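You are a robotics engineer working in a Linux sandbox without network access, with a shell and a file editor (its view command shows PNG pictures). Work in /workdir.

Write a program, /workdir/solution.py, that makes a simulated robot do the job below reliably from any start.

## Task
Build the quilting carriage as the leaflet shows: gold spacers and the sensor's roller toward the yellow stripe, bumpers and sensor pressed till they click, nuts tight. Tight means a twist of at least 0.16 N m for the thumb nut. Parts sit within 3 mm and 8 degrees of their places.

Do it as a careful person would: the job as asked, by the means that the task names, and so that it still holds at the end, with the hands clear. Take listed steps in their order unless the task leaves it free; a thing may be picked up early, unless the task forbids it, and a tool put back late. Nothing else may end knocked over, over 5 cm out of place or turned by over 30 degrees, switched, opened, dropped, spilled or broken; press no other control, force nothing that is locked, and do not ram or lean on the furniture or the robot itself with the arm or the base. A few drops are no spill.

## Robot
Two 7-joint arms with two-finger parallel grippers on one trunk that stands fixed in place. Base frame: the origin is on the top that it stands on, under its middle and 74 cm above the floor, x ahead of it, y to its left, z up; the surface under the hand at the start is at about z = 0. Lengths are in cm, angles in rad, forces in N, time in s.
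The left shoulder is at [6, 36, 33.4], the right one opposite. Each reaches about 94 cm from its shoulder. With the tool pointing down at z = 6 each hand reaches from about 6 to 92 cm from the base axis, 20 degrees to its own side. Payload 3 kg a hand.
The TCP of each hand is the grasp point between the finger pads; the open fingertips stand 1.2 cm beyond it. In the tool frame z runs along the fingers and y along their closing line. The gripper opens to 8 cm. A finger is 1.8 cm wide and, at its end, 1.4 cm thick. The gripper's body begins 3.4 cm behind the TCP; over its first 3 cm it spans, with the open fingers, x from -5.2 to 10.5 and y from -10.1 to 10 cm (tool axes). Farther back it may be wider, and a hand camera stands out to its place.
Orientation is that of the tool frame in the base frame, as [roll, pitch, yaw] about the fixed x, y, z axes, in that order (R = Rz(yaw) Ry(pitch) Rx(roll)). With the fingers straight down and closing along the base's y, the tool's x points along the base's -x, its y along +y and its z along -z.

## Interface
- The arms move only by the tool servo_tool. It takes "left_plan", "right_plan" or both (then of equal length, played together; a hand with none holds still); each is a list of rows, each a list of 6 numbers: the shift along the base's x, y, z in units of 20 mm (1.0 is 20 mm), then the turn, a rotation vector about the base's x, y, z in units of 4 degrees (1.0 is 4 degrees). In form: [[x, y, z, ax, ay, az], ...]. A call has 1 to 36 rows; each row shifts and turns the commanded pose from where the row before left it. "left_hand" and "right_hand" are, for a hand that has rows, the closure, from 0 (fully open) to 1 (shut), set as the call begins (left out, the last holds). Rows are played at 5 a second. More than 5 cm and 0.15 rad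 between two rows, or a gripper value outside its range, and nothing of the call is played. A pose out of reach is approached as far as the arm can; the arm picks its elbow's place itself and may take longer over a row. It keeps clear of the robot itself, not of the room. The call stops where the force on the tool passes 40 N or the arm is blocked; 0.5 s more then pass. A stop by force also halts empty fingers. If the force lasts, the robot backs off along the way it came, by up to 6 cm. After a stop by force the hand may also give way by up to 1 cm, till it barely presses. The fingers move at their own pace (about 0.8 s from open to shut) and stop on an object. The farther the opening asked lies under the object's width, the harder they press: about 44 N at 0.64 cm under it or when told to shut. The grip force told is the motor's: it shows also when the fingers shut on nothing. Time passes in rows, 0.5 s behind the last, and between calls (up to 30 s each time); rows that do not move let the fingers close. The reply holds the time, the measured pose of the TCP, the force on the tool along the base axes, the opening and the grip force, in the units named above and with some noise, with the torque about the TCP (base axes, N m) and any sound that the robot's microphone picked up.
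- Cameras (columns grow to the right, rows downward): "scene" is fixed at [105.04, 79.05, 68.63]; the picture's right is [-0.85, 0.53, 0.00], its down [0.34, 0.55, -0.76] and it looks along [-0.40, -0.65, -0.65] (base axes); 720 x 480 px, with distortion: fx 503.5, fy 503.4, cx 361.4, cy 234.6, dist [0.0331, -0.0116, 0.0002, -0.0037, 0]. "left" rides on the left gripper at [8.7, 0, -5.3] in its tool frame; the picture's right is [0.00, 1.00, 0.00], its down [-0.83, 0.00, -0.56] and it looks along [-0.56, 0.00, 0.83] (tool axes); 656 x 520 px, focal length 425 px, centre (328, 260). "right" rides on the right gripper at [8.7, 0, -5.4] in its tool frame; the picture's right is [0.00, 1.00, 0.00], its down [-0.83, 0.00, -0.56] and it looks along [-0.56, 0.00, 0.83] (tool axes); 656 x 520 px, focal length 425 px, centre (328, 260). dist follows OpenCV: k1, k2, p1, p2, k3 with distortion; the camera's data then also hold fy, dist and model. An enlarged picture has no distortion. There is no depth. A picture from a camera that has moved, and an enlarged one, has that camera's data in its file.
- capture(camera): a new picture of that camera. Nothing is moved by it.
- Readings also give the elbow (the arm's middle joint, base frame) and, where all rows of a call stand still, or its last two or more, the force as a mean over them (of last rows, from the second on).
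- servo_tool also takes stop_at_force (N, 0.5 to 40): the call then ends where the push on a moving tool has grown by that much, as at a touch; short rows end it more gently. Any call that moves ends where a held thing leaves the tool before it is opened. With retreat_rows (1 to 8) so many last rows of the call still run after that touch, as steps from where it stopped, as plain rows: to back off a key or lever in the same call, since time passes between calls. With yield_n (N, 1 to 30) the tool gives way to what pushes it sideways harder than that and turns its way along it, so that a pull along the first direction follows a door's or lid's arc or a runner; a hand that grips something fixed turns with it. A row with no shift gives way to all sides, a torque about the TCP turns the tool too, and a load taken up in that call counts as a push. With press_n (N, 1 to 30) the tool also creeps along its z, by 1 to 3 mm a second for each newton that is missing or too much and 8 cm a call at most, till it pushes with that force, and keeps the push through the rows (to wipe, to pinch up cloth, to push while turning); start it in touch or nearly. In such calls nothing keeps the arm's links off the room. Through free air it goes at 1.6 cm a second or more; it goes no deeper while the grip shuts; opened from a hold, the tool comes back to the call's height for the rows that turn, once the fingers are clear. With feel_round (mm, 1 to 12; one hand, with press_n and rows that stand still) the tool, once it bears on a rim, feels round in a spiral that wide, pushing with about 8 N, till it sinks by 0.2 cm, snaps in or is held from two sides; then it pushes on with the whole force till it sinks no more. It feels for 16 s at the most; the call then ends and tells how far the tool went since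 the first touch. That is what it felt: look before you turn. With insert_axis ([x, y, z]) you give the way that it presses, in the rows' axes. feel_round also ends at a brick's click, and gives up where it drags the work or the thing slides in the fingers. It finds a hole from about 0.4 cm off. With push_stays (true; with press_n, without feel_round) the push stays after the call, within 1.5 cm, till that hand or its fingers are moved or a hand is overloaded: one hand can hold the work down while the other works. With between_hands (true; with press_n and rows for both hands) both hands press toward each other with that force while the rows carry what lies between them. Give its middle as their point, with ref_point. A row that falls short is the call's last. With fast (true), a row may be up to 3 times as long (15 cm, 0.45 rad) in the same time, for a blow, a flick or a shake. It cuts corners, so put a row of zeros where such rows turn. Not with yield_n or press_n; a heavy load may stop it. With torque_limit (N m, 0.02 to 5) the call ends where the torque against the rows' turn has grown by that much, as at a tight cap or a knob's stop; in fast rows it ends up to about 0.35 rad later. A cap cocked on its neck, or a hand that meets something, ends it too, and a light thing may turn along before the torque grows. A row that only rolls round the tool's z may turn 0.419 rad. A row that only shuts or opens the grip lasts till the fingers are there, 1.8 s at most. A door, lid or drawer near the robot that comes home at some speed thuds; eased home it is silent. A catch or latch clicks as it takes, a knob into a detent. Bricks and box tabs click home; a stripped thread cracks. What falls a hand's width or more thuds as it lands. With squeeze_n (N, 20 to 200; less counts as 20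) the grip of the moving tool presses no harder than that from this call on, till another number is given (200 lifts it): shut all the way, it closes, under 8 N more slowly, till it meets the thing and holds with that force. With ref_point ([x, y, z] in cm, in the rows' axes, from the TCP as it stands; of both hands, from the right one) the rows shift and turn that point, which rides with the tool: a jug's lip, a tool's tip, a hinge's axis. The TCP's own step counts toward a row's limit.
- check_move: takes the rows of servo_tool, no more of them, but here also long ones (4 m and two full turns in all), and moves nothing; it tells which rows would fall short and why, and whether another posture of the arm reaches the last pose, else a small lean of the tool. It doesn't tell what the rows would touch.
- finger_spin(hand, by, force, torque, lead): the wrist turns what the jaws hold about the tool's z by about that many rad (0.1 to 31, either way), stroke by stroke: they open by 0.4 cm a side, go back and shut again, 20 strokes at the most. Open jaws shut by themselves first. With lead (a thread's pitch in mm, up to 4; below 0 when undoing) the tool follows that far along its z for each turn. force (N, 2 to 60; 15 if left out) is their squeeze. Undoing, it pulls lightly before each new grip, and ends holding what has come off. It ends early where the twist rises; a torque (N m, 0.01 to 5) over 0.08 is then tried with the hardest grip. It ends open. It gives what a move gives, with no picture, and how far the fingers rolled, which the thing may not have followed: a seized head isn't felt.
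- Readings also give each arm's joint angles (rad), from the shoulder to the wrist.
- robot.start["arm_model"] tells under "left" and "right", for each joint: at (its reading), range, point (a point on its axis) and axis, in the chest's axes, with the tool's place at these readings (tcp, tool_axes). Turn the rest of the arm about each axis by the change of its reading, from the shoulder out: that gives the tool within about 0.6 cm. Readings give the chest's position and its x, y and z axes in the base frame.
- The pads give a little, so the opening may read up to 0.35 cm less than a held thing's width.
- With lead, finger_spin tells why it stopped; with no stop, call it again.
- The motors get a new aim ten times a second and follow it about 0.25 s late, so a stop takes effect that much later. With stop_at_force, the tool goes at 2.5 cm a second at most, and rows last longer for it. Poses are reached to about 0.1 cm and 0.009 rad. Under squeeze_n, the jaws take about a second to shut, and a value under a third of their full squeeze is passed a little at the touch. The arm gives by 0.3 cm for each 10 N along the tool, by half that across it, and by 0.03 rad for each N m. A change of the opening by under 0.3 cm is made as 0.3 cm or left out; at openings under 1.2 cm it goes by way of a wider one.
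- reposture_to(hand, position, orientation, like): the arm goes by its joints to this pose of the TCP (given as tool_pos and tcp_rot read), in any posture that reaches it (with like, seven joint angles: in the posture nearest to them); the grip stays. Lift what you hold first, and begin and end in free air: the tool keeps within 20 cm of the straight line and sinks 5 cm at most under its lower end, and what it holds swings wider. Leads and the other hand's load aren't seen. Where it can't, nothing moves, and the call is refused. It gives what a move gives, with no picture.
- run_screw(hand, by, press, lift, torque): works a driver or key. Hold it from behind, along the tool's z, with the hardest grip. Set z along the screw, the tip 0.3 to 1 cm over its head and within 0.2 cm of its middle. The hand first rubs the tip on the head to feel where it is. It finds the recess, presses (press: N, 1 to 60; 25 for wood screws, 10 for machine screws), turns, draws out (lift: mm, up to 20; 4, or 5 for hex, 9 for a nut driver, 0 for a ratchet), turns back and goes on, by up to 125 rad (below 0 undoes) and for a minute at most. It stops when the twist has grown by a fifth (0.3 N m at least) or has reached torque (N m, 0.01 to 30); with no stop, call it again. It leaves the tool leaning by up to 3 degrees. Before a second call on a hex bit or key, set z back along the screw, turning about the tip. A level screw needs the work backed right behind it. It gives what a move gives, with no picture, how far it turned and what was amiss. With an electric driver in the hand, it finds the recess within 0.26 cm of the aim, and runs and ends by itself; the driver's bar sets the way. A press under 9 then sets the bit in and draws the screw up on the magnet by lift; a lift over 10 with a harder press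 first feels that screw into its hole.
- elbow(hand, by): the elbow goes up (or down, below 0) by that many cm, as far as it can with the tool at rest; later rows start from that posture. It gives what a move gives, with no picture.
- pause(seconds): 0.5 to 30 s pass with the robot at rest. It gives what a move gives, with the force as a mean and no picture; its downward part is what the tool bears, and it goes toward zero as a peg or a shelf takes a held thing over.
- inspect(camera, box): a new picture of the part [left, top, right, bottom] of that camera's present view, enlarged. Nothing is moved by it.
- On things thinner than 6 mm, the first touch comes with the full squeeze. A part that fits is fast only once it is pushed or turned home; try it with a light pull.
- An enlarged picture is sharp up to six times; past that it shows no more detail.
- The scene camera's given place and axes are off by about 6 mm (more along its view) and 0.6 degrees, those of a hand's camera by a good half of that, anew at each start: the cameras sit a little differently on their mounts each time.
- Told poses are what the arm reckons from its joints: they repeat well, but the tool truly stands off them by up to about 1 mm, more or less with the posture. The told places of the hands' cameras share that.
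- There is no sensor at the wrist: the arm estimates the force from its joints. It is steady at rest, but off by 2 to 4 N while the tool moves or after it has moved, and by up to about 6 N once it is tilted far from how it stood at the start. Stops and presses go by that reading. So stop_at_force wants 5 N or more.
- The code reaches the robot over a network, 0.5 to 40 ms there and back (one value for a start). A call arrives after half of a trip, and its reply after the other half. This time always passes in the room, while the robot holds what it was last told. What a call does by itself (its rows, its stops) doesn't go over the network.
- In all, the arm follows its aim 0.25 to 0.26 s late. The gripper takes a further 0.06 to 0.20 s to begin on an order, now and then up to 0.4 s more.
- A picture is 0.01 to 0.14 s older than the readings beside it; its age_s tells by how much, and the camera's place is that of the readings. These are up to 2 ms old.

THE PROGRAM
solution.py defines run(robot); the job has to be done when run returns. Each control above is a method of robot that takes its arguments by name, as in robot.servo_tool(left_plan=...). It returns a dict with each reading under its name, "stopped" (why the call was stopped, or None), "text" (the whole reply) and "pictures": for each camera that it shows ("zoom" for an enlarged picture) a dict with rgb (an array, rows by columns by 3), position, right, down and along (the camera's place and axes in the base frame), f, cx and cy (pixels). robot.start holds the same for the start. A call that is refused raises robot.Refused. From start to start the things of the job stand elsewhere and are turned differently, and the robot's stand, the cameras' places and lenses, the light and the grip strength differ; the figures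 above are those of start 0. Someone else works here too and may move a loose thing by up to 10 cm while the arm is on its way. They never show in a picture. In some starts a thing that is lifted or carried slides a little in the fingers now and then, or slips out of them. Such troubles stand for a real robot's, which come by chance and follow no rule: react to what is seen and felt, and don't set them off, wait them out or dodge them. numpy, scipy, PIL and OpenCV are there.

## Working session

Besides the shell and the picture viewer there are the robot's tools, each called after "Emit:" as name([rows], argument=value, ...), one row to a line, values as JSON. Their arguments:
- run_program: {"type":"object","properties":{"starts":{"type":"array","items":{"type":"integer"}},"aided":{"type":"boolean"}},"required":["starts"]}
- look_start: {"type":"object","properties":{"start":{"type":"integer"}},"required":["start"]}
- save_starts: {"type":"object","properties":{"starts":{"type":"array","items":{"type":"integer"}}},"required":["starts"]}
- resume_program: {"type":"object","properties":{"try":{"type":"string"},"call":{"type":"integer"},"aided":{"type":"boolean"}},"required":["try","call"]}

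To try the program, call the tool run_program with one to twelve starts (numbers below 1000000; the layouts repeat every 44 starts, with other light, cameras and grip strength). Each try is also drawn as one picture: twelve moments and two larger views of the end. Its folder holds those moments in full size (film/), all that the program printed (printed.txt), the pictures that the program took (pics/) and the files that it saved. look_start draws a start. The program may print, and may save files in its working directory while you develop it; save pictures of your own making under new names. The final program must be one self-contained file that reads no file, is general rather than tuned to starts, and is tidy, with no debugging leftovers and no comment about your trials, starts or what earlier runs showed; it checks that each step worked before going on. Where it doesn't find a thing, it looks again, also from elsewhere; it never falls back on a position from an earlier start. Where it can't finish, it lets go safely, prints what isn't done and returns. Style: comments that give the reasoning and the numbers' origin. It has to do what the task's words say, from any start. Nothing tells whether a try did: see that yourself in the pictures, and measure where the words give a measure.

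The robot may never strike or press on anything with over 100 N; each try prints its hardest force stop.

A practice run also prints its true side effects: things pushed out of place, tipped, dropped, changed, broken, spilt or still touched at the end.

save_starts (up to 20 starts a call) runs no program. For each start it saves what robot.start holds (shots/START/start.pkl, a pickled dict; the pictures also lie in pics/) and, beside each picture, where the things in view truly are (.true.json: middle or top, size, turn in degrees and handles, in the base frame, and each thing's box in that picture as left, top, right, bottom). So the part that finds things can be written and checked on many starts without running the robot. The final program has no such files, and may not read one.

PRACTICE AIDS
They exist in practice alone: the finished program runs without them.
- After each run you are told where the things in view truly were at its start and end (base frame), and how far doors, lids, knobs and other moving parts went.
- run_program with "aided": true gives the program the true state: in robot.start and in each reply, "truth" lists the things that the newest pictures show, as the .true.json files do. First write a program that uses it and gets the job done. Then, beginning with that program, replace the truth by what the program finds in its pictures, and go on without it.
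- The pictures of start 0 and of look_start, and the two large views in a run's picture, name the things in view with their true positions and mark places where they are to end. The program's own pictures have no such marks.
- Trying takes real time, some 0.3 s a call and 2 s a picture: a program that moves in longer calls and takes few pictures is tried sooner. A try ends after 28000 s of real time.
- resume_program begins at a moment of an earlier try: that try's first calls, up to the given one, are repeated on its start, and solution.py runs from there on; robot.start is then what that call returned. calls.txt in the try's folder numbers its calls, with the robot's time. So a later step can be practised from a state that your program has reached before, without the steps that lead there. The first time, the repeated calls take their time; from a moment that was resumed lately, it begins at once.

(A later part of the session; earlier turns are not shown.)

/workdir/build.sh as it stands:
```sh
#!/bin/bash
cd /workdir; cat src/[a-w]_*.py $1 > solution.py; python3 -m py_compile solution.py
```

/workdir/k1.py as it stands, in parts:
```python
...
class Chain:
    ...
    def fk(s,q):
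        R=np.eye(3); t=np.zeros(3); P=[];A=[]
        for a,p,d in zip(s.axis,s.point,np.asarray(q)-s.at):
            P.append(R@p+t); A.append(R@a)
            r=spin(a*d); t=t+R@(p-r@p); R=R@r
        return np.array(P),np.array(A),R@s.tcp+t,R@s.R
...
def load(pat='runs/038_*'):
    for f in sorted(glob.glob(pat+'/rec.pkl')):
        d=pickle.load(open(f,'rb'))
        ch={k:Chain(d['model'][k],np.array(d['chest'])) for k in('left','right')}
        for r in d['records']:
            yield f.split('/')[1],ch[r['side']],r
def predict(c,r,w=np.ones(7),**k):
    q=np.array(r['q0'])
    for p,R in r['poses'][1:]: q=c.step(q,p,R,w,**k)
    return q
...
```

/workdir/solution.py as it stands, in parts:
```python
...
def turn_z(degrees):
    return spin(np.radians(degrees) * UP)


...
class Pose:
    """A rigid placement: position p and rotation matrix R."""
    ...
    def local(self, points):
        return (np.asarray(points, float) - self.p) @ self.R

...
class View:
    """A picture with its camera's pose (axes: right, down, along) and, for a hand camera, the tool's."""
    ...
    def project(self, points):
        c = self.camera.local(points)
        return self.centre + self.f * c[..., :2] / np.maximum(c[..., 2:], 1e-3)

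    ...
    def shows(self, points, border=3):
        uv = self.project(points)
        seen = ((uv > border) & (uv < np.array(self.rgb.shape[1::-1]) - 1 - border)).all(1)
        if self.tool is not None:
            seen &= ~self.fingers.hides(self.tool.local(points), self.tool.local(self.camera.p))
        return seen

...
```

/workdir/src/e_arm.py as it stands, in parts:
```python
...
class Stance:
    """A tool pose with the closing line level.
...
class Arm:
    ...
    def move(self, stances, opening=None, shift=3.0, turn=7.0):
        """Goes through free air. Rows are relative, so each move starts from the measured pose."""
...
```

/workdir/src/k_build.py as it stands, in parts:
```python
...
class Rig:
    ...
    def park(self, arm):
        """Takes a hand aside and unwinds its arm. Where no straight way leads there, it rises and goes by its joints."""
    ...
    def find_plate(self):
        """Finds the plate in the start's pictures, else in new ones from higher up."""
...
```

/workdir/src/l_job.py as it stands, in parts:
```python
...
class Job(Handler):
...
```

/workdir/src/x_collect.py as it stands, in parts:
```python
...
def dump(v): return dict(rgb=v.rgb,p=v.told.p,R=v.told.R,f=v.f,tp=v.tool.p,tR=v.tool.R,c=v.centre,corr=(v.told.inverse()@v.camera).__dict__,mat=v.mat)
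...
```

```bash
cd /workdir && cat > k2.py <<'EOF'
from k1 import *
import solution as S
data=list(load())
big=[(f,c,r) for f,c,r in data if not r['stopped'] and not r['options']]
for f,c,r in big:
    e=predict(c,r)-r['q1']
    if np.abs(e).max()>0.08: print(f,r['t'],r['side'][0],len(r['poses']),np.array(r['q0']),np.array(r['q1']),e, r['poses'][-1][0])
print()
for f,c,r in data:
    if '139' in f and (470<r['t']<480 or 515<r['t']<552): 
        print(r['t'],r['side'][0],len(r['poses']),np.array(r['q1']),r['pose'][0],(r['stopped'] or '')[:30],r['leaflet'][0], round(S.Pose(*r['leaflet']).yaw,1))
EOF
python k2.py; grep -n "^plan" runs/038_start139/log.txt | tail -8; cat src/i_plan.py | sed -n 1,215p
```

```text
038_start139 225.6 l 18 [-0.12  1.02 -0.06  1.23 -0.57  1.34 -0.77] [-1.26  0.77  0.89  2.29  0.3   0.33 -1.88] [ 0.04 -0.03 -0.03 -0.01  0.09  0.01 -0.06] [58.52 47.75  5.84]
038_start267 146.5 l 14 [-0.62  0.5   0.26  2.22 -0.29  0.45 -1.77] [-0.64  0.16  0.14  2.94 -0.69  0.04 -1.9 ] [-0.09  0.01  0.07 -0.02 -0.14  0.01  0.11] [35.24 45.34  4.63]
038_start267 156.6 l 15 [-0.82  0.06  0.41  2.99 -0.39  0.09 -2.12] [-1.13 -0.31  1.05  2.9   0.28  0.55 -1.06] [-0.15 -0.1   0.2  -0.01  0.22  0.03 -0.15] [37.05 43.91 12.58]
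038_start267 171.0 l 19 [-2.13 -0.55  2.17  2.6   0.12  0.86 -0.67] [-2.72 -0.69  2.34  2.17  1.53  1.1  -2.5 ] [-0.47  0.17  0.51  0.01 -0.22 -0.28  0.04] [58.7  47.54  5.87]
038_start267 362.6 r 19 [-0.76 -0.47  0.16  2.52  0.09  1.09 -0.31] [-0.36  0.15  0.75  2.86 -0.56  0.2   1.17] [-0.19  0.06  0.13 -0.03 -0.24  0.04  0.18] [ 35.22 -18.44   6.46]
038_start273 424.0 r 23 [ 0.17  0.17  0.31  2.88 -0.5   0.12 -0.85] [ 0.52  0.91  0.47  1.44 -0.46  0.91 -0.72] [-0.09  0.04  0.13 -0.   -0.14  0.04  0.07] [51.73 19.46  8.59]
038_start276 169.9 l 26 [-0.72  1.11  0.23  1.09  0.2   1.75  0.47] [-1.31  0.99  0.91  2.2  -0.46  0.14 -1.05] [ 0.01 -0.02 -0.    0.01  0.09  0.   -0.07] [63.79 47.78  5.85]
038_start276 427.0 r 5 [-0.39 -0.27  0.78  2.89  0.51  0.64  0.27] [-0.5   0.06  0.76  2.99 -0.39  0.12  0.91] [ 0.09 -0.01 -0.08  0.01  0.04 -0.01 -0.03] [ 33.88 -24.77   6.49]
038_start276 439.0 r 17 [-0.24  0.14  0.41  2.95 -0.76  0.08  1.18] [ 0.11  0.7   0.67  1.93 -0.63  0.73  1.4 ] [-1.89 -1.38  1.85  0.01  1.23 -0.01 -0.77] [51.03  5.89  8.6 ]
038_start284 415.9 r 19 [-0.85 -0.48  0.24  2.52  0.13  1.1  -0.35] [-1.84 -0.42  2.34  2.84 -0.16 -0.37  0.75] [-0.08  0.03  0.11  0.    0.15 -0.   -0.14] [ 43.95 -19.19   7.1 ]
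038_start284 427.0 r 13 [-1.89 -0.48  2.39  2.81 -0.2  -0.41  0.8 ] [-2.2  -0.77  2.57  1.81  0.61  0.92  0.04] [-0.58  0.11  0.63  0.03 -0.55 -0.11  0.34] [ 60.61 -10.01   5.44]
038_start284 438.4 r 23 [-2.07 -0.79  2.42  1.81  0.7   1.   -0.01] [-2.59  0.88  2.19  2.47 -0.7   1.34  0.35] [-0.13 -0.11  0.08  0.01  0.11 -0.08 -0.09] [ 39.01 -58.    34.03]

476.6 r 25 [-0.41  0.07  1.26  2.84  0.87  0.13 -1.58] [ 33.04 -10.04  10.24] stopped in row 24 (right hand) [35.49 16.64  0.  ] 3.0
516.3 r 16 [-0.21  0.15  0.75  2.57  0.34  0.77  0.61] [ 36.96 -12.11  11.46]  [35.49 16.64  0.  ] 3.0
523.3 r 27 [-0.14  0.16  1.    2.83  0.9   0.05 -1.63] [ 32.5  -10.31   8.39] stopped in row 26 (right hand) [35.49 16.64  0.  ] 3.0
524.2 r 2 [-0.14  0.16  1.    2.83  0.9   0.05 -1.63] [ 32.5  -10.31   8.39]  [35.49 16.64  0.  ] 3.0
525.1 r 3 [-0.16  0.12  1.02  2.83  0.93  0.08 -1.64] [ 32.54 -10.28   9.03]  [35.49 16.64  0.  ] 3.0
530.1 r 23 [-1.19 -0.56  0.54  2.52  0.31  1.13 -0.49] [ 38.99 -58.02  34.06]  [35.49 16.64  0.  ] 3.0
536.1 r 20 [-0.02  0.13  0.56  2.56  0.38  0.79  0.58] [ 36.8  -12.24  11.44]  [35.49 16.64  0.  ] 3.0
543.2 r 27 [ 0.04  0.23  0.83  2.79  1.11  0.01 -1.84] [ 32.36 -10.44   6.7 ]  [35.49 16.64  0.  ] 3.0
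544.7 r 4 [-0.07  0.44  0.94  2.74  1.18 -0.18 -1.98] [ 32.2  -10.18   4.26]  [35.49 16.64  0.  ] 3.0
545.6 r 3 [-0.05  0.48  0.91  2.73  1.17 -0.2  -1.98] [ 32.26 -10.25   3.49]  [35.49 16.64  0.  ] 3.0
547.3 r 7 [-0.08  0.6   0.92  2.71  1.1  -0.31 -1.97] [ 32.28 -10.26   1.69]  [35.49 16.64  0.  ] 3.0
548.7 r 2 [-0.08  0.6   0.92  2.71  1.1  -0.31 -1.97] [ 32.29 -10.27   1.69]  [35.49 16.64  0.  ] 3.0
550.0 r 5 [-0.06  0.52  0.91  2.72  1.14 -0.24 -1.97] [ 32.23 -10.28   2.93]  [35.49 16.64  0.  ] 3.0
551.3 r 5 [-0.04  0.36  0.91  2.76  1.16 -0.11 -1.93] [ 32.28 -10.25   5.28]  [35.49 16.64  0.  ] 3.0
337:plan left [71.73 -3.47  1.46] 15 0.0 6.0 1.11  None 721
370:plan right [ 67.59 -12.61   2.31] 0 15.0 6.0 0.21  (array([59.53, -9.86,  2.35]), 0, -4.0, 2, None) 803
388:plan right [60.05 -9.77  2.26] 0 0.0 6.0 0.19  None 841
419:plan right [ 32.29 -10.3    1.64] 90 -15.0 6.0 0.28  (array([51.99, -9.65,  2.48]), 90, -15.0, 0, None) 893
429:plan right [ 51.   -21.     2.26] -15 0.0 6.0 0.19  None 920
460:plan right [ 32.27 -10.34   1.63] 90 -15.0 6.0 0.31  (array([51.99, -9.65,  2.48]), 90, -15.0, 0, None) 977
472:plan right [ 32.27 -10.33   1.63] 90 -15.0 6.0 0.31  (array([51.99, -9.65,  2.48]), 90, -15.0, 0, None) 1003
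492:plan right [51.96 -9.88  2.26] 105 0.0 6.0 0.19  None 1052


# ---------------------------------------------------------------- planning grips and places

LEANS = (-33, -25, -15, 0, 15, 30, 42, 51)    # beyond these the camera or the hand's back meets the table
OVER_FLOOR = 0.16          # under the fingertips; the arm's height is good to about 1 mm
DEEPEST = 1.0              # a part's middle may lie this far beyond the TCP and still be on the pads
FLAT_DEPTH = TIP + 0.05    # a washer that lies flat is planned for from here; the fingertips then feel for the floor
SETTLES = 20               # let go within this of level, a part falls level; the first to topple is a nut, at about 35
TOPPLES = 106              # up to here it stays on its side; a nut that leans farther falls on its head
# How far beyond the TCP a level part is held: the fingertips must clear what it is to be seated on.
DEPTHS = {SENSOR: 0.62, BUMPER: 0.58, GOLD: 0.86, ROUND: 0.86, WHEEL: 0.66, WASHER: 0.9, NUT: 0.6}
STEM_TIP = np.array([0, 0, -BUMPER.below])


class Grip:
    """A way to hold a part: the stance, the opening to come down with, and the part's pose in the tool frame.

    A rough grip is not square to the part, which turns as the fingers close. It serves to get a part into the open.
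    """

    def __init__(self, arm, part, stance, width, opening, room, rough):
        self.arm, self.part, self.stance = arm, part, stance
        self.width, self.opening, self.room, self.rough = width, opening, room, rough
        self.origin = part.pose
        self.held = stance.pose.inverse() @ part.pose

    def pitch(self, lean=0.0):
        """How far the part's axis tips toward the heading when the hand leans by `lean`."""
        axis = Stance(UP, 0, lean).R @ self.held.axis
        pitch = np.degrees(np.arctan2(axis[0], axis[2]))
        return wrap(2 * pitch) / 2 if self.part.kind.two_sided else pitch

    def tilt(self, lean=0.0):
        tilt = Pose(R=Stance(UP, 0, lean).R @ self.held.R).tilt
        return min(tilt, 180 - tilt) if self.part.kind.two_sided else tilt


class Landing:
    """Where a held part is to be let go: the stance, the part's pose once it has settled, and perhaps a hole."""

    def __init__(self, stance, rest, hole=None):
        self.stance, self.rest, self.hole = stance, rest, hole


class Slot:
    """A place for a part: its seat on the plate, and the stud's tip or the holes by which it is sighted."""

    def __init__(self, kind, at, seat):
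        self.kind, self.at, self.seat = kind, at, seat
        self.on_stud = kind not in (SENSOR, BUMPER)
        self.entry = STUD_TOP if self.on_stud else PLATE_TOP
        marks = {SENSOR: holes_shape(0.34, SENSOR_HOLES), BUMPER: holes_shape(0.44), WASHER: STACK, NUT: STACK}
        self.mark = marks.get(kind, STUD)

    def pose(self, world):
        return world.plate.pose @ Pose([*self.at, self.seat + self.kind.shoulder])

    def __str__(self):
        return f"{self.kind.name} at ({self.at[0]:g}, {self.at[1]:g}) on the plate"


def leaflet_order():
    """The leaflet's steps. Each seat is the top of the part below: 1.2, 1.6 and 0.3 cm thick."""
    slots = [Slot(SENSOR, (0, 0), PLATE_TOP)] + [Slot(BUMPER, at, PLATE_TOP) for at in BUMPER_HOLES]
    slots += [Slot(GOLD if at[0] > 0 else ROUND, at, PLATE_TOP) for at in STUDS]
    return slots + [Slot(kind, at, seat) for kind, seat in ((WHEEL, 2.2), (WASHER, 3.8), (NUT, 4.15)) for at in STUDS]


def stance_room(world, arm, stance, gaps, posts):
    """The least room round the fingers (at each gap) and the hand; below 0 if the stance won't do."""
    if arm.slack(stance) < 0.3:
        return -1.0
    fingers = stance.pose(np.vstack([finger_points(gap) for gap in gaps]))
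    room = world.room(fingers, posts, side=0.1)
    return room if room < 0 else min(room, world.hand_room(arm, stance, posts) - 0.15)


def tip_drop(lean):
    """How far the lowest corner of a finger lies under the TCP."""
    return TIP * np.cos(np.radians(lean)) + 0.9 * abs(np.sin(np.radians(lean)))


def square_lines(part):
    """(yaw, width, point between the pads) for each line along which the fingers close squarely on a part."""
    kind, pose = part.kind, part.pose
    if kind is SENSOR:    # by its ends, or by its faces if it stands on an end
        side, width = (pose.R[:, 1], kind.width) if abs(pose.R[2, 1]) < 0.5 else (pose.axis, 1.7)
        return [(bearing(side) + turn, width, pose.p) for turn in (-90, 90)]
    if min(pose.tilt, 180 - pose.tilt) < 5:
        return [(pose.yaw + turn, kind.width, pose.p) for turn in range(0, 360, kind.period or 15)]
    yaw = bearing(pose.axis)
    # A bumper is taken high on its head, so that leaning fingers clear the board when it is stood up.
    lines = [(yaw + turn, 2 * kind.radius, pose(0.4 * UP * (kind is BUMPER))) for turn in (0, 180)]
    if abs(pose.tilt - 90) < 10 and kind is not WASHER:    # on its side, it can also be taken by its ends
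        lines += [(yaw + turn, kind.above + kind.below, pose((kind.above - kind.below) / 2 * UP)) for turn in (90, -90)]
    return lines


def rough_lines(part):
    """The same for any direction, and also a little off the part's middle."""
    lines = []
    for yaw, aside in itertools.product(range(0, 360, 15), (0, -0.35, 0.35, -0.7, 0.7)):
        across = (part.kind.shape.hull @ part.pose.R.T) @ heading(yaw + 90)
        middle = part.pose.p + (across.max() + across.min()) / 2 * heading(yaw + 90) + aside * heading(yaw)
        lines.append((yaw, np.ptp(across), middle))
    # A washer on its rim must not turn flat to the pads: it is too thin to be told from empty fingers.
    return [line for line in lines if part.kind is not WASHER or line[1] > 1.9]


def grips(world, part, arms, leans=LEANS, rough=False):
    """All grips on a part that leave room round the hand, each as deep as the things round it allow."""
    kind, posts, found = part.kind, world.posts(ignore=[part]), []
    # The very tips will do for a washer. They also get a nut from between the stacks, over which the hand has to stay.
    by_tips = kind is WASHER or (kind is NUT and rough and part.pose.tilt > 175)
    lines = rough_lines(part) if rough else square_lines(part)
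    for arm, (yaw, width, middle), lean in itertools.product(arms, lines, leans):
        # A leaning finger reaches lowest with one corner, so the part is taken toward that corner.
        # The sensor stands high enough without that, and has to be pressed in its middle.
        aside = 0 if kind is SENSOR else -0.55 * np.clip(lean / 20, -1, 1)
        depths = sorted({DEPTHS[kind], 0.75, 0.88, DEEPEST})
        if by_tips and abs(lean) <= 15:
            depths.append(FLAT_DEPTH + abs(lean) / 150)    # at a lean of 15 that corner is 1 mm lower
        for depth in depths:
            stance = Stance.placing(np.array([aside, 0, depth]), middle, yaw, lean)
            stance.yaw = arm.unwound(stance.p, yaw)
            if depth < DEPTHS[kind] or stance.p[2] - tip_drop(lean) < OVER_FLOOR - 0.03:
                continue
            rooms = [(stance_room(world, arm, stance, (width, gap), posts), gap) for gap in (width + 1.2, width + 0.6)]
            room, opening = rooms[0] if rooms[0][0] > min(0.15, rooms[1][0] - 0.01) else rooms[1]
            if room > 0.1:
                found.append(Grip(arm, part, stance, width, opening, room, rough))
                break
    return found


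def finger_room(world, grip):
    """How far (cm, up to 1.5) the open fingers stay from other parts and from studs."""
    fingers = grip.stance.pose(finger_points(grip.opening))
    posts = world.posts(ignore=[grip.part])
    beside = np.hypot(fingers[:, None, 0] - posts[:, 0], fingers[:, None, 1] - posts[:, 1]) - posts[:, 2]
    return min(1.5, np.maximum(beside, fingers[:, None, 2] - posts[:, 3]).min())


def effort(arm, stance):
    """A small cost for far turning, for changing arms and for the ends of the reach."""
    slack = arm.slack(stance)
    cramped = 0.3 * max(0, 2.5 - slack) + 0.04 * max(0, 8 - slack)
    return abs(stance.yaw - arm.stance.yaw) / 400 + 0.2 * arm.parked + cramped


def lean_cost(lean):
    return (lean / (33 if lean < 0 else 51)) ** 4


def grip_cost(world, grip):
    """Deep, upright and central grips with room to spare and a free view are the best."""
    shallow = 3 * (grip.held.p[2] - DEPTHS[grip.part.kind])
    tight = 0.4 * (grip.opening - grip.width < 1) - 0.5 * finger_room(world, grip) - 2 * min(grip.room, 0.15)
    askew = abs(grip.held.p[0]) + grip.width / 2 if grip.rough else 0
    blind = world.screened(grip.origin.p, grip.stance.pose(CAMERA_AT) + 5 * UP)
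    return effort(grip.arm, grip.stance) + lean_cost(grip.stance.lean) + shallow + tight + askew + blind


def stances_over(world, grip, point, leans, yaws, in_part=(0, 0, 0)):
    """(stance, room) for each way to bring a point of the held part to a point of the world."""
    posts, arm, found = world.posts(ignore=[grip.part]), grip.arm, []
    for yaw, lean in itertools.product(yaws, leans):
        stance = Stance.placing(grip.held(in_part), point, yaw, lean)
        stance.yaw = arm.unwound(stance.p, yaw)
        found.append((stance, stance_room(world, arm, stance, (grip.width + 0.9,), posts)))
    return [(stance, room) for stance, room in found if room > 0.08]


def release_height(grip, slot):
    """The TCP's height for letting go. The fingertips stop 1.5 mm over the seat; a washer slides down the rest."""
    return max(slot.seat + slot.kind.shoulder + grip.held.p[2] + 0.03, slot.seat + TIP + 0.15)


def mounting_stance(world, grip, slot):
    """The best stance for seating a held part, or None."""
    arm, seated = grip.arm, slot.pose(world)
    if slot.kind is SENSOR:
        yaws = [seated.yaw - Pose(R=Stance(UP, 0).R @ grip.held.R).yaw]
    else:
        yaws = grip.stance.yaw + np.arange(0, 360, 15)
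    # Tried a little high, since the fingers do come close to the plate and to the parts below.
    raised = release_height(grip, slot) + 0.2 - (seated.p[2] + grip.held.p[2])
    options = [(stance, room) for stance, room in stances_over(world, grip, seated.p + raised * UP, (0,), yaws)
               if arm.slack(stance.at_height(10)) > 0.3]

    def cost(option):
        stance, room = option
        twist = stance.yaw - arm.middle_yaw(stance.p)
        # A nut is to get a long first stroke, clockwise.
        wound = abs(twist - 70) / 100 if slot.kind is NUT else abs(twist) / 600
        return abs(stance.yaw - grip.stance.yaw) / 400 - min(room, 0.4) + wound

    return min(options, key=cost)[0] if options else None


def mounting_plans(world, part, slot, arms):
    """Grips along a part's axis by which it goes onto the plate; they have no landing."""
    point = slot.pose(world).p
    arms = [arm for arm in arms if arm.slack(Stance(point + UP, arm.middle_yaw(point))) > 0]
    leans = (0,) if part.level else (part.pose.tilt, -part.pose.tilt)
    for grip in sorted(grips(world, part, arms, leans), key=lambda grip: grip_cost(world, grip)):
        deep = grip.held.p[2] < DEPTHS[part.kind] + 0.2 or part.kind is WASHER
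        if deep and grip.tilt() < 5 and mounting_stance(world, grip, slot):
            yield grip, None


def hole_landing(world, grip):
    """Stands a held bumper in a spare hole of the holder board, in which it rights itself from 20 degrees."""
    options = []
```

```bash
cd /workdir && cat > k3.py <<'EOF'
from k1 import *
import solution as S
data=list(load())
def frame5(c,q):
    P,A,p,R=c.fk(q)
    z=(P[4]-P[3]); a=A[4]*np.sign(A[4]@z); y=-A[5]; x=np.cross(y,a)
    return S.Pose(P[4],np.stack([x,y,a],1))
for f,c,r in data:
    if '139' in f and (470<r['t']<480 or 520<r['t']<526 or 540<r['t']<552): 
        L=S.Pose(*r['leaflet']); F=frame5(c,r['q1'])
        print(r['t'],np.array(r['q1']),'wrist',F.p,'corner',L([-15,-21,26]),'in link5',F.local(L([[-15,-21,26],[-12,-21,20.8],[-15,-16,26]])).round(1).tolist())
for f in sorted(set(f for f,c,r in data)):
    r=[r for g,c,r in data if g==f][-1]; L=S.Pose(*r['leaflet']); print(f,L.p,round(L.yaw,1),L([-15,-21,26]))
c=[c for f,c,r in data if '139' in f and r['side']=='right'][0]
F=frame5(c,[-0.206, 0.18, 1.051, 2.831, 0.878, 0.019, -1.625]); L=S.Pose([35.49,16.64,0],S.turn_z(3)); print(F.local(L([-15,-21,26])))
# run 51 of old
EOF
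python k3.py; grep -n "def find_leaflet" -A45 src/g_survey.py; grep -o "leaflet[^;]*;" runs/*/printed.txt | head -3; ls shots/7 shots/7/pics; grep -o '"name": "[^"]*"' shots/7/pics/*scene.true.json | sort | uniq -c
```

```text
476.6 [-0.41  0.07  1.26  2.84  0.87  0.13 -1.58] wrist [ 24.14 -15.19  30.26] corner [21.61 -5.12 26.  ] in link5 [[-3.5, -8.6, 6.3], [-1.2, -7.5, 11.7], [-4.0, -13.4, 7.5]]
523.3 [-0.14  0.16  1.    2.83  0.9   0.05 -1.63] wrist [ 23.69 -14.99  28.55] corner [21.61 -5.12 26.  ] in link5 [[-2.9, -8.8, 4.8], [-0.0, -7.8, 10.1], [-3.5, -13.6, 6.1]]
524.2 [-0.14  0.16  1.    2.83  0.9   0.05 -1.63] wrist [ 23.69 -14.99  28.55] corner [21.61 -5.12 26.  ] in link5 [[-2.9, -8.8, 4.8], [-0.0, -7.8, 10.1], [-3.5, -13.6, 6.1]]
525.1 [-0.16  0.12  1.02  2.83  0.93  0.08 -1.64] wrist [ 23.73 -14.93  29.19] corner [21.61 -5.12 26.  ] in link5 [[-3.2, -8.5, 5.3], [-0.6, -7.6, 10.6], [-3.9, -13.3, 6.5]]
543.2 [ 0.04  0.23  0.83  2.79  1.11  0.01 -1.84] wrist [ 23.93 -13.51  27.33] corner [21.61 -5.12 26.  ] in link5 [[-4.3, -6.9, 3.5], [-1.1, -6.5, 8.5], [-5.9, -11.4, 4.7]]
544.7 [-0.07  0.44  0.94  2.74  1.18 -0.18 -1.98] wrist [ 24.05 -12.3   25.12] corner [21.61 -5.12 26.  ] in link5 [[-4.8, -5.6, 1.9], [-0.7, -5.7, 6.3], [-6.7, -9.9, 3.6]]
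545.6 [-0.05  0.48  0.91  2.73  1.17 -0.2  -1.98] wrist [ 24.23 -12.18  24.44] corner [21.61 -5.12 26.  ] in link5 [[-5.1, -5.6, 1.4], [-1.0, -5.7, 5.7], [-7.0, -9.9, 3.0]]
547.3 [-0.08  0.6   0.92  2.71  1.1  -0.31 -1.97] wrist [ 24.16 -12.1   22.57] corner [21.61 -5.12 26.  ] in link5 [[-5.6, -6.0, 0.1], [-1.0, -6.1, 4.0], [-7.3, -10.3, 2.0]]
548.7 [-0.08  0.6   0.92  2.71  1.1  -0.31 -1.97] wrist [ 24.16 -12.1   22.57] corner [21.61 -5.12 26.  ] in link5 [[-5.6, -6.0, 0.1], [-1.0, -6.1, 4.0], [-7.3, -10.3, 2.0]]
550.0 [-0.06  0.52  0.91  2.72  1.14 -0.24 -1.97] wrist [ 24.06 -12.18  23.79] corner [21.61 -5.12 26.  ] in link5 [[-5.1, -5.8, 0.9], [-0.8, -5.9, 5.0], [-6.8, -10.2, 2.6]]
551.3 [-0.04  0.36  0.91  2.76  1.16 -0.11 -1.93] wrist [ 23.97 -12.75  26.05] corner [21.61 -5.12 26.  ] in link5 [[-4.5, -6.1, 2.6], [-0.8, -6.0, 7.3], [-6.3, -10.5, 4.1]]
038_start139 [35.49 16.64  0.  ] 3.0 [21.61 -5.12 26.  ]
038_start267 [34.05 12.17  0.  ] 1.2 [19.48 -9.13 26.  ]
038_start268 [36.67 13.68  0.  ] 7.1 [24.37 -9.   26.  ]
038_start269 [35.56 15.42  0.  ] -6.8 [18.19 -3.67 26.  ]
038_start273 [36.42 12.86  0.  ] 10.1 [ 25.35 -10.45  26.  ]
038_start275 [33.98 12.71  0.  ] 1.7 [19.62 -8.74 26.  ]
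038_start276 [39.72 16.66  0.  ] -4.1 [23.26 -3.21 26.  ]
038_start284 [34.47 14.08  0.  ] 5.9 [21.72 -8.36 26.  ]
038_start297 [34.18 12.21  0.  ] -6.6 [16.88 -6.94 26.  ]
038_start51 [35.93 15.99  0.  ] 3.1 [22.08 -5.78 26.  ]
038_start7 [35.71 15.97  0.  ] 3.0 [21.83 -5.79 26.  ]
038_start95 [35.86 16.04  0.  ] 2.9 [21.95 -5.7  26.  ]
[-2.86 -8.76  4.98]
23:def find_leaflet(views, world):
24-    """The leaflet's lower edge: paper behind it, and mat before it and at both ends."""
25-    chart = table_chart(world, 2)
26-    maps = material_maps(views, chart, 0, ("pale", "ground"))
27-    h = LEAFLET_HALF
28-    patches = [((-1.2, 0, -h, h), "pale", 1), ((-1.2, 0, -h, h), "ground", -1), ((0, 1.2, -h, h), "ground", 1),
29-               ((-1.2, 0, h, h + 3), "ground", 0.15), ((-1.2, 0, -h - 3, -h), "ground", 0.15)]
30-    behind = world.plate.pose.local(chart.points(0))
31-    allowed = (behind[..., 0] < -PLATE_HALF[0]) & (np.abs(behind[..., 1]) < 20)
32-    score, pose = find_pattern(chart, maps, patches, world.plate.pose.yaw + np.arange(-30, 30.1), allowed)
33-    log("leaflet", round(score, 2), pose.p, round(pose.yaw, 1))
34-    return pose if score > 1.0 else world.leaflet
35-
36-
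37-def disc(per_cm, outer, inner=-1.0):
38-    """An averaging kernel over a disc or a ring."""
39-    n = int(outer * per_cm) + 1
40-    r = np.hypot(*np.mgrid[-n:n + 1, -n:n + 1]) / per_cm
41-    kernel = ((r <= outer) & (r > inner)).astype(np.float32)
42-    return kernel / kernel.sum()
43-
44-
45-def find_spots(views, world):
46-    """For each colour, the places where a patch of it has a part's size: (score, point), the best first."""
47-    chart = table_chart(world, 5)
48-    radii = {"azure": 1.6, "crimson": 0.95, "gold": 1.0, "steel": 0.95, "white": 2.3, "purple": 1.2}
49-    levels, scores = (0.7, 1.4, 2.1), {colour: [] for colour in radii}
50-
51-    def mean(image, *ring):
52-        return cv2.filter2D(image, -1, disc(chart.per_cm, *ring), borderType=cv2.BORDER_CONSTANT)
53-
54-    known = world.patch(STRIPE, 0.25) + world.patch(LETTERING, 0.1) + world.leaflet_sheet()
55-    known += [part.pose(part.kind.shape.hull * 1.15) for part in world.fitted]
56-    known += [world.on_plate(at, 0) + box_points((-0.6, 0.6), (-0.6, 0.6), (3.7, STUD_TOP + 0.1), 2) for at in STUDS]
57-    for view in views:
58-        view.masked = view.silhouette(known)
59-    on_plate = world.plate.outside(chart.xy) < 0.1
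60-    free = world.leaflet_room(chart.points(0)) > 0.3
61-    for z in levels:
62-        maps = material_maps(views, chart, z, (*radii, "ground"))
63-        for colour, r in radii.items():
64-            own = maps[colour] * free
65-            ground = mean(np.maximum(maps["ground"], on_plate), r + 1.6, r + 0.6)
66-            score = mean(own, r) - 1.5 * mean(own, r + 1.2, r + 0.5)
67-            scores[colour].append(score * np.clip(ground / 0.5, 0, 1) * free)
68-    spots = {}
shots/7:
pics
start.pkl

shots/7/pics:
000_left.json
000_left.png
000_left.true.json
000_right.json
000_right.png
000_right.true.json
000_scene.json
000_scene.png
000_scene.true.json
      1 "name": "carriage plate"
      4 "name": "grooved wheel"
      2 "name": "hexagonal spacer"
      2 "name": "round spacer"
      4 "name": "steel washer"
      1 "name": "stitch sensor"
      2 "name": "thumb nut"
```

```bash
cd /workdir && cat > k4.py <<'EOF'
from k1 import *
import solution as S
def frame5(c,q):
    P,A,p,R=c.fk(q)
    z=(P[4]-P[3]); a=A[4]*np.sign(A[4]@z); y=A[5]; x=np.cross(y,a)
    return S.Pose(P[4],np.stack([x,y,a],1))
ims=[]
for f in sorted(glob.glob('shots/*/start.pkl'))[:44]:
    st=pickle.load(open(f,'rb')); v=S.View(st['pictures']['scene']); im=cv2.resize(v.rgb,None,fx=2,fy=2); n=0
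    for side in('left','right'):
        c=Chain(st['arm_model'][side],np.array(st['chest position'])); q=st[side+'_joint angles']
        F=frame5(c,q); P,A,p,R=c.fk(q)
        t=np.linspace(0,2*np.pi,40)
        for y,col in((13,(255,0,0)),(-5,(0,0,255))):
            uv=v.project(F(np.c_[5*np.cos(t),y+0*t,5*np.sin(t)]))*2
            cv2.polylines(im,[uv.astype(np.int32)],True,col,1)
            n+=v.shows(F([[0,y,0]]),40).sum()
        cv2.polylines(im,[(v.project(np.vstack([P,p]))*2).astype(np.int32)],False,(0,255,0),1)
    if n>=3 or (n==2 and len(ims)<2): ims.append(im); print(f,n)
cv2.imwrite('pics/m.png',cv2.resize(np.vstack([np.hstack(ims[:2]),np.hstack(ims[2:4])]),None,fx=0.6,fy=0.6,interpolation=cv2.INTER_AREA)[...,::-1])
EOF
python k4.py
```

```text
shots/21/start.pkl 2Traceback (most recent call last):
  File "/workdir/k4.py", line 20, in <module>
    cv2.imwrite('pics/m.png',cv2.resize(np.vstack([np.hstack(ims[:2]),np.hstack(ims[2:4])]),None,fx=0.6,fy=0.6,interpolation=cv2.INTER_AREA)[...,::-1])
                                                                      ~~~~~~~~~^^^^^^^^^^
    return _nx.concatenate(arrs, 1, dtype=dtype, casting=casting)
           ~~~~~~~~~~~~~~~^^^^^^^^^^^^^^^^^^^^^^^^^^^^^^^^^^^^^^^
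ValueError: need at least one array to concatenate
```

View /workdir/pics/m.png

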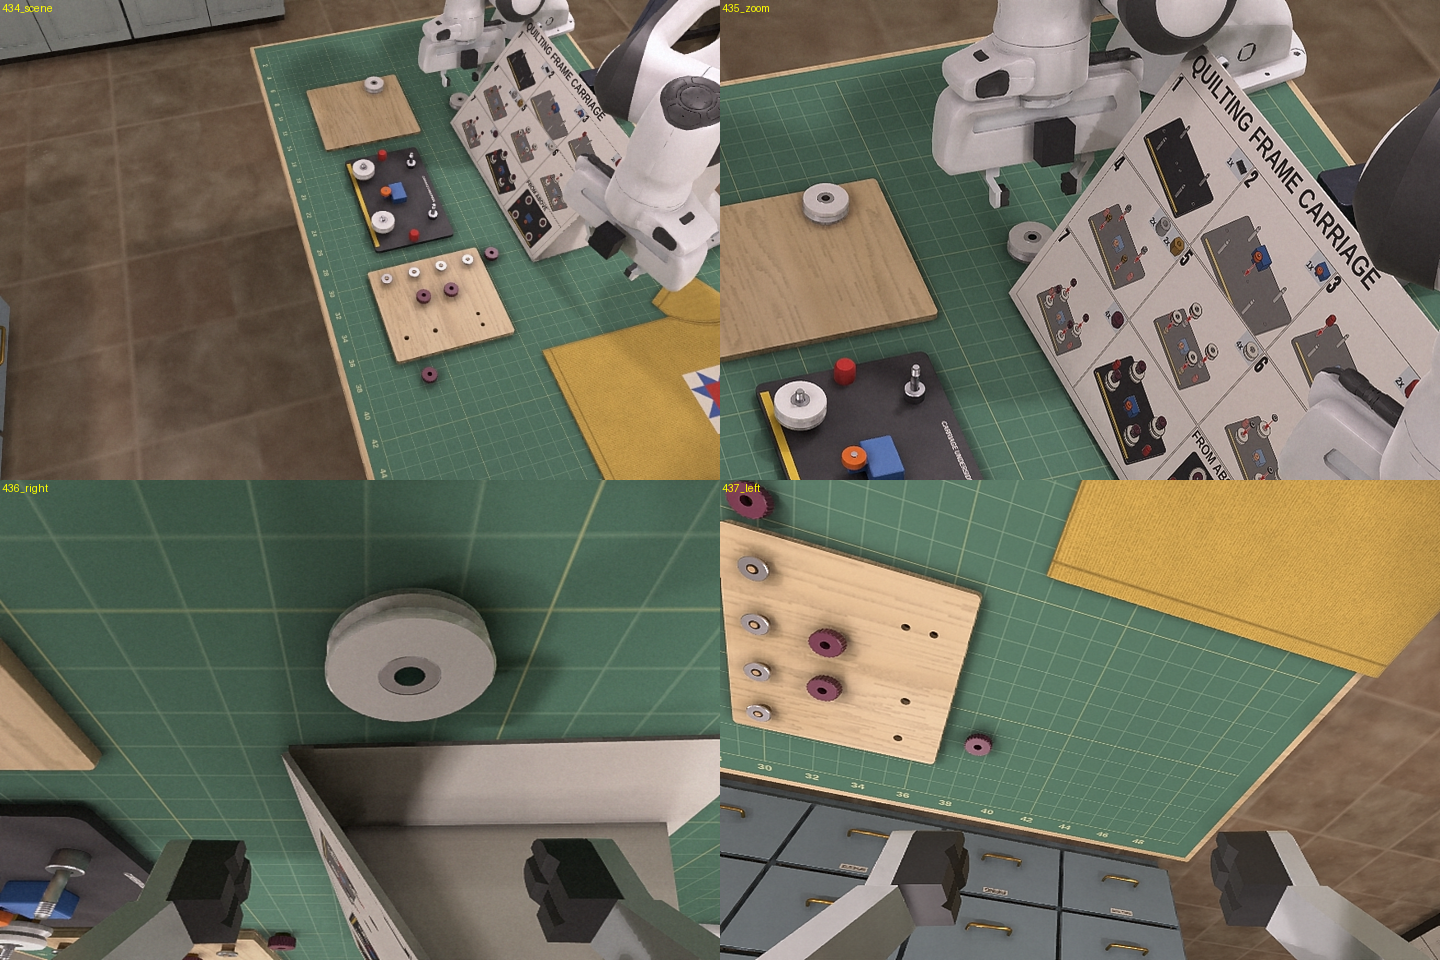

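```bash
cd /workdir && cat > src/x_shape.py <<'EOF'


def run(robot):
    import pickle
    job = Job(robot)
    job.find_plate()
    shots = []
    left, right = job.arms
    def shoot(*cams):
        for cam in cams:
            r = robot.capture(camera=cam)
            shots.append((r["pictures"][cam], left.reply["left_joint angles"] if 0 else robot.pause(seconds=0.5)))
    job.park(left); job.park(right)
    # the right arm, seen by the left hand's camera from the left and by the scene camera
    right.move([Stance([58, -36, 34], 0), Stance([58, -30, 12], 45)])
    left.move([Stance([50, 36, 38], -60, 30), Stance([50, 22, 36], -100, 55)])
    shoot("left", "scene")
    left.move([Stance([70, 22, 40], -120, 55)])
    shoot("left")
    left.move([Stance([55, 40, 40], -60, 20), Stance([58, 36, 14], -45)])
    right.move([Stance([55, -25, 38], 60, 30), Stance([50, -15, 36], 100, 55)])
    shoot("right", "scene")
    right.move([Stance([70, -12, 40], 120, 55)])
    shoot("right")
    right.move([Stance([55, -30, 38], 60, 20)])
    job.park(left)
    right.move([Stance([62, -10, 30], 60), Stance([62, 10, 10], 60)])
    shoot("scene")
    right.move([Stance([62, -10, 30], 60)])
    job.park(right)
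    left.move([Stance([55, 40, 36], -20), Stance([58, 5, 30], -45), Stance([58, 0, 10], -45)])
    shoot("scene")
    pickle.dump((robot.start["arm_model"], robot.start["chest position"], shots), open("shots.pkl", "wb"))
EOF
./build.sh src/x_shape.py
```

```text
(no output)
```

Emit:
run_program(starts=[0], aided=true)

```text
start 0: the program ran to its end; ended at 62 s after 35 calls; force stops 0; side effects: none; picture: runs/039_start0/film.png
truly, at the start (base frame, cm): carriage plate middle [56.0, 14.0, 2.5], turned 90.0 degrees; hexagonal spacer middle [42.2, 14.7, 0.6], turned -71.0 degrees; steel washer middle [64.2, 33.7, 2.2], turned 87.0 degrees; grooved wheel middle [51.0, -21.0, 1.6], turned 90.0 degrees; hexagonal spacer middle [63.0, -22.1, 1.4], turned 141.0 degrees; grooved wheel middle [70.8, 4.0, 0.8], turned -47.0 degrees; steel washer middle [58.6, 33.9, 2.2], turned 87.0 degrees; round spacer middle [69.1, -23.0, 0.9], turned 84.0 degrees; steel washer middle [53.0, 34.2, 2.2], turned 87.0 degrees; grooved wheel middle [53.6, -32.5, 0.8], turned 52.0 degrees; round spacer middle [59.8, -12.5, 1.4], turned -15.0 degrees; grooved wheel middle [47.8, -3.8, 1.6], turned 157.0 degrees; steel washer middle [47.4, 34.5, 2.2], turned 87.0 degrees; thumb nut middle [42.6, 37.3, 0.8], turned -53.0 degrees; stitch sensor middle [51.3, 47.1, 2.2], turned 87.0 degrees; thumb nut middle [58.9, 39.7, 2.0], turned 87.0 degrees
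truly, at the end (base frame, cm): carriage plate middle [56.0, 14.0, 2.5], turned 90.0 degrees; hexagonal spacer middle [42.2, 14.7, 0.6], turned -71.0 degrees; steel washer middle [64.2, 33.7, 2.2], turned 87.0 degrees; grooved wheel middle [51.0, -21.0, 1.6], turned 90.0 degrees; hexagonal spacer middle [63.0, -22.1, 1.4], turned 141.0 degrees; grooved wheel middle [70.8, 4.0, 0.8], turned -47.0 degrees; steel washer middle [58.6, 33.9, 2.2], turned 87.0 degrees; round spacer middle [69.1, -23.0, 0.9], turned 84.0 degrees; steel washer middle [53.0, 34.2, 2.2], turned 87.0 degrees; grooved wheel middle [53.6, -32.5, 0.8], turned 52.0 degrees; round spacer middle [59.8, -12.5, 1.4], turned -15.0 degrees; grooved wheel middle [47.8, -3.8, 1.6], turned 157.0 degrees; steel washer middle [47.4, 34.5, 2.2], turned 87.0 degrees; thumb nut middle [42.6, 37.3, 0.8], turned -53.0 degrees; stitch sensor middle [51.3, 47.1, 2.2], turned 87.0 degrees; thumb nut middle [58.9, 39.7, 2.0], turned 87.0 degrees
```

```bash
cd /workdir && cat > k4.py <<'EOF'
from k1 import *
import solution as S
def frame5(c,q):
    P,A,p,R=c.fk(q)
    z=(P[4]-P[3]); a=A[4]*np.sign(A[4]@z); y=A[5]; x=np.cross(y,a)
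    return S.Pose(P[4],np.stack([x,y,a],1))
ims=[]
model,chest,shots=pickle.load(open('runs/039_start0/shots.pkl','rb'))
for pic,st in shots:
    v=S.View(pic); im=v.rgb.copy()
    for side in('left','right'):
        c=Chain(model[side],np.array(chest)); q=st[side+'_joint angles']
        F=frame5(c,q); P,A,p,R=c.fk(q)
        if v.camera.local(F.p)[2]<10: continue
        t=np.linspace(0,2*np.pi,40)
        for y,col in((13,(255,0,0)),(0,(255,255,0)),(-13,(0,0,255))):
            uv=v.project(F(np.c_[5*np.cos(t),y+0*t,5*np.sin(t)]))
            cv2.polylines(im,[uv.astype(np.int32)],True,col,1)
        cv2.polylines(im,[(v.project(np.vstack([P[3:],p]))).astype(np.int32)],False,(0,255,0),1)
    out=np.zeros((520,720,3),np.uint8); out[:im.shape[0],:im.shape[1]]=im; ims.append(out)
cv2.imwrite('pics/m2.png',np.vstack([np.hstack(ims[k:k+2]) for k in(0,2,4,6)])[...,::-1])
EOF
python k4.py
```

```text
(no output)
```

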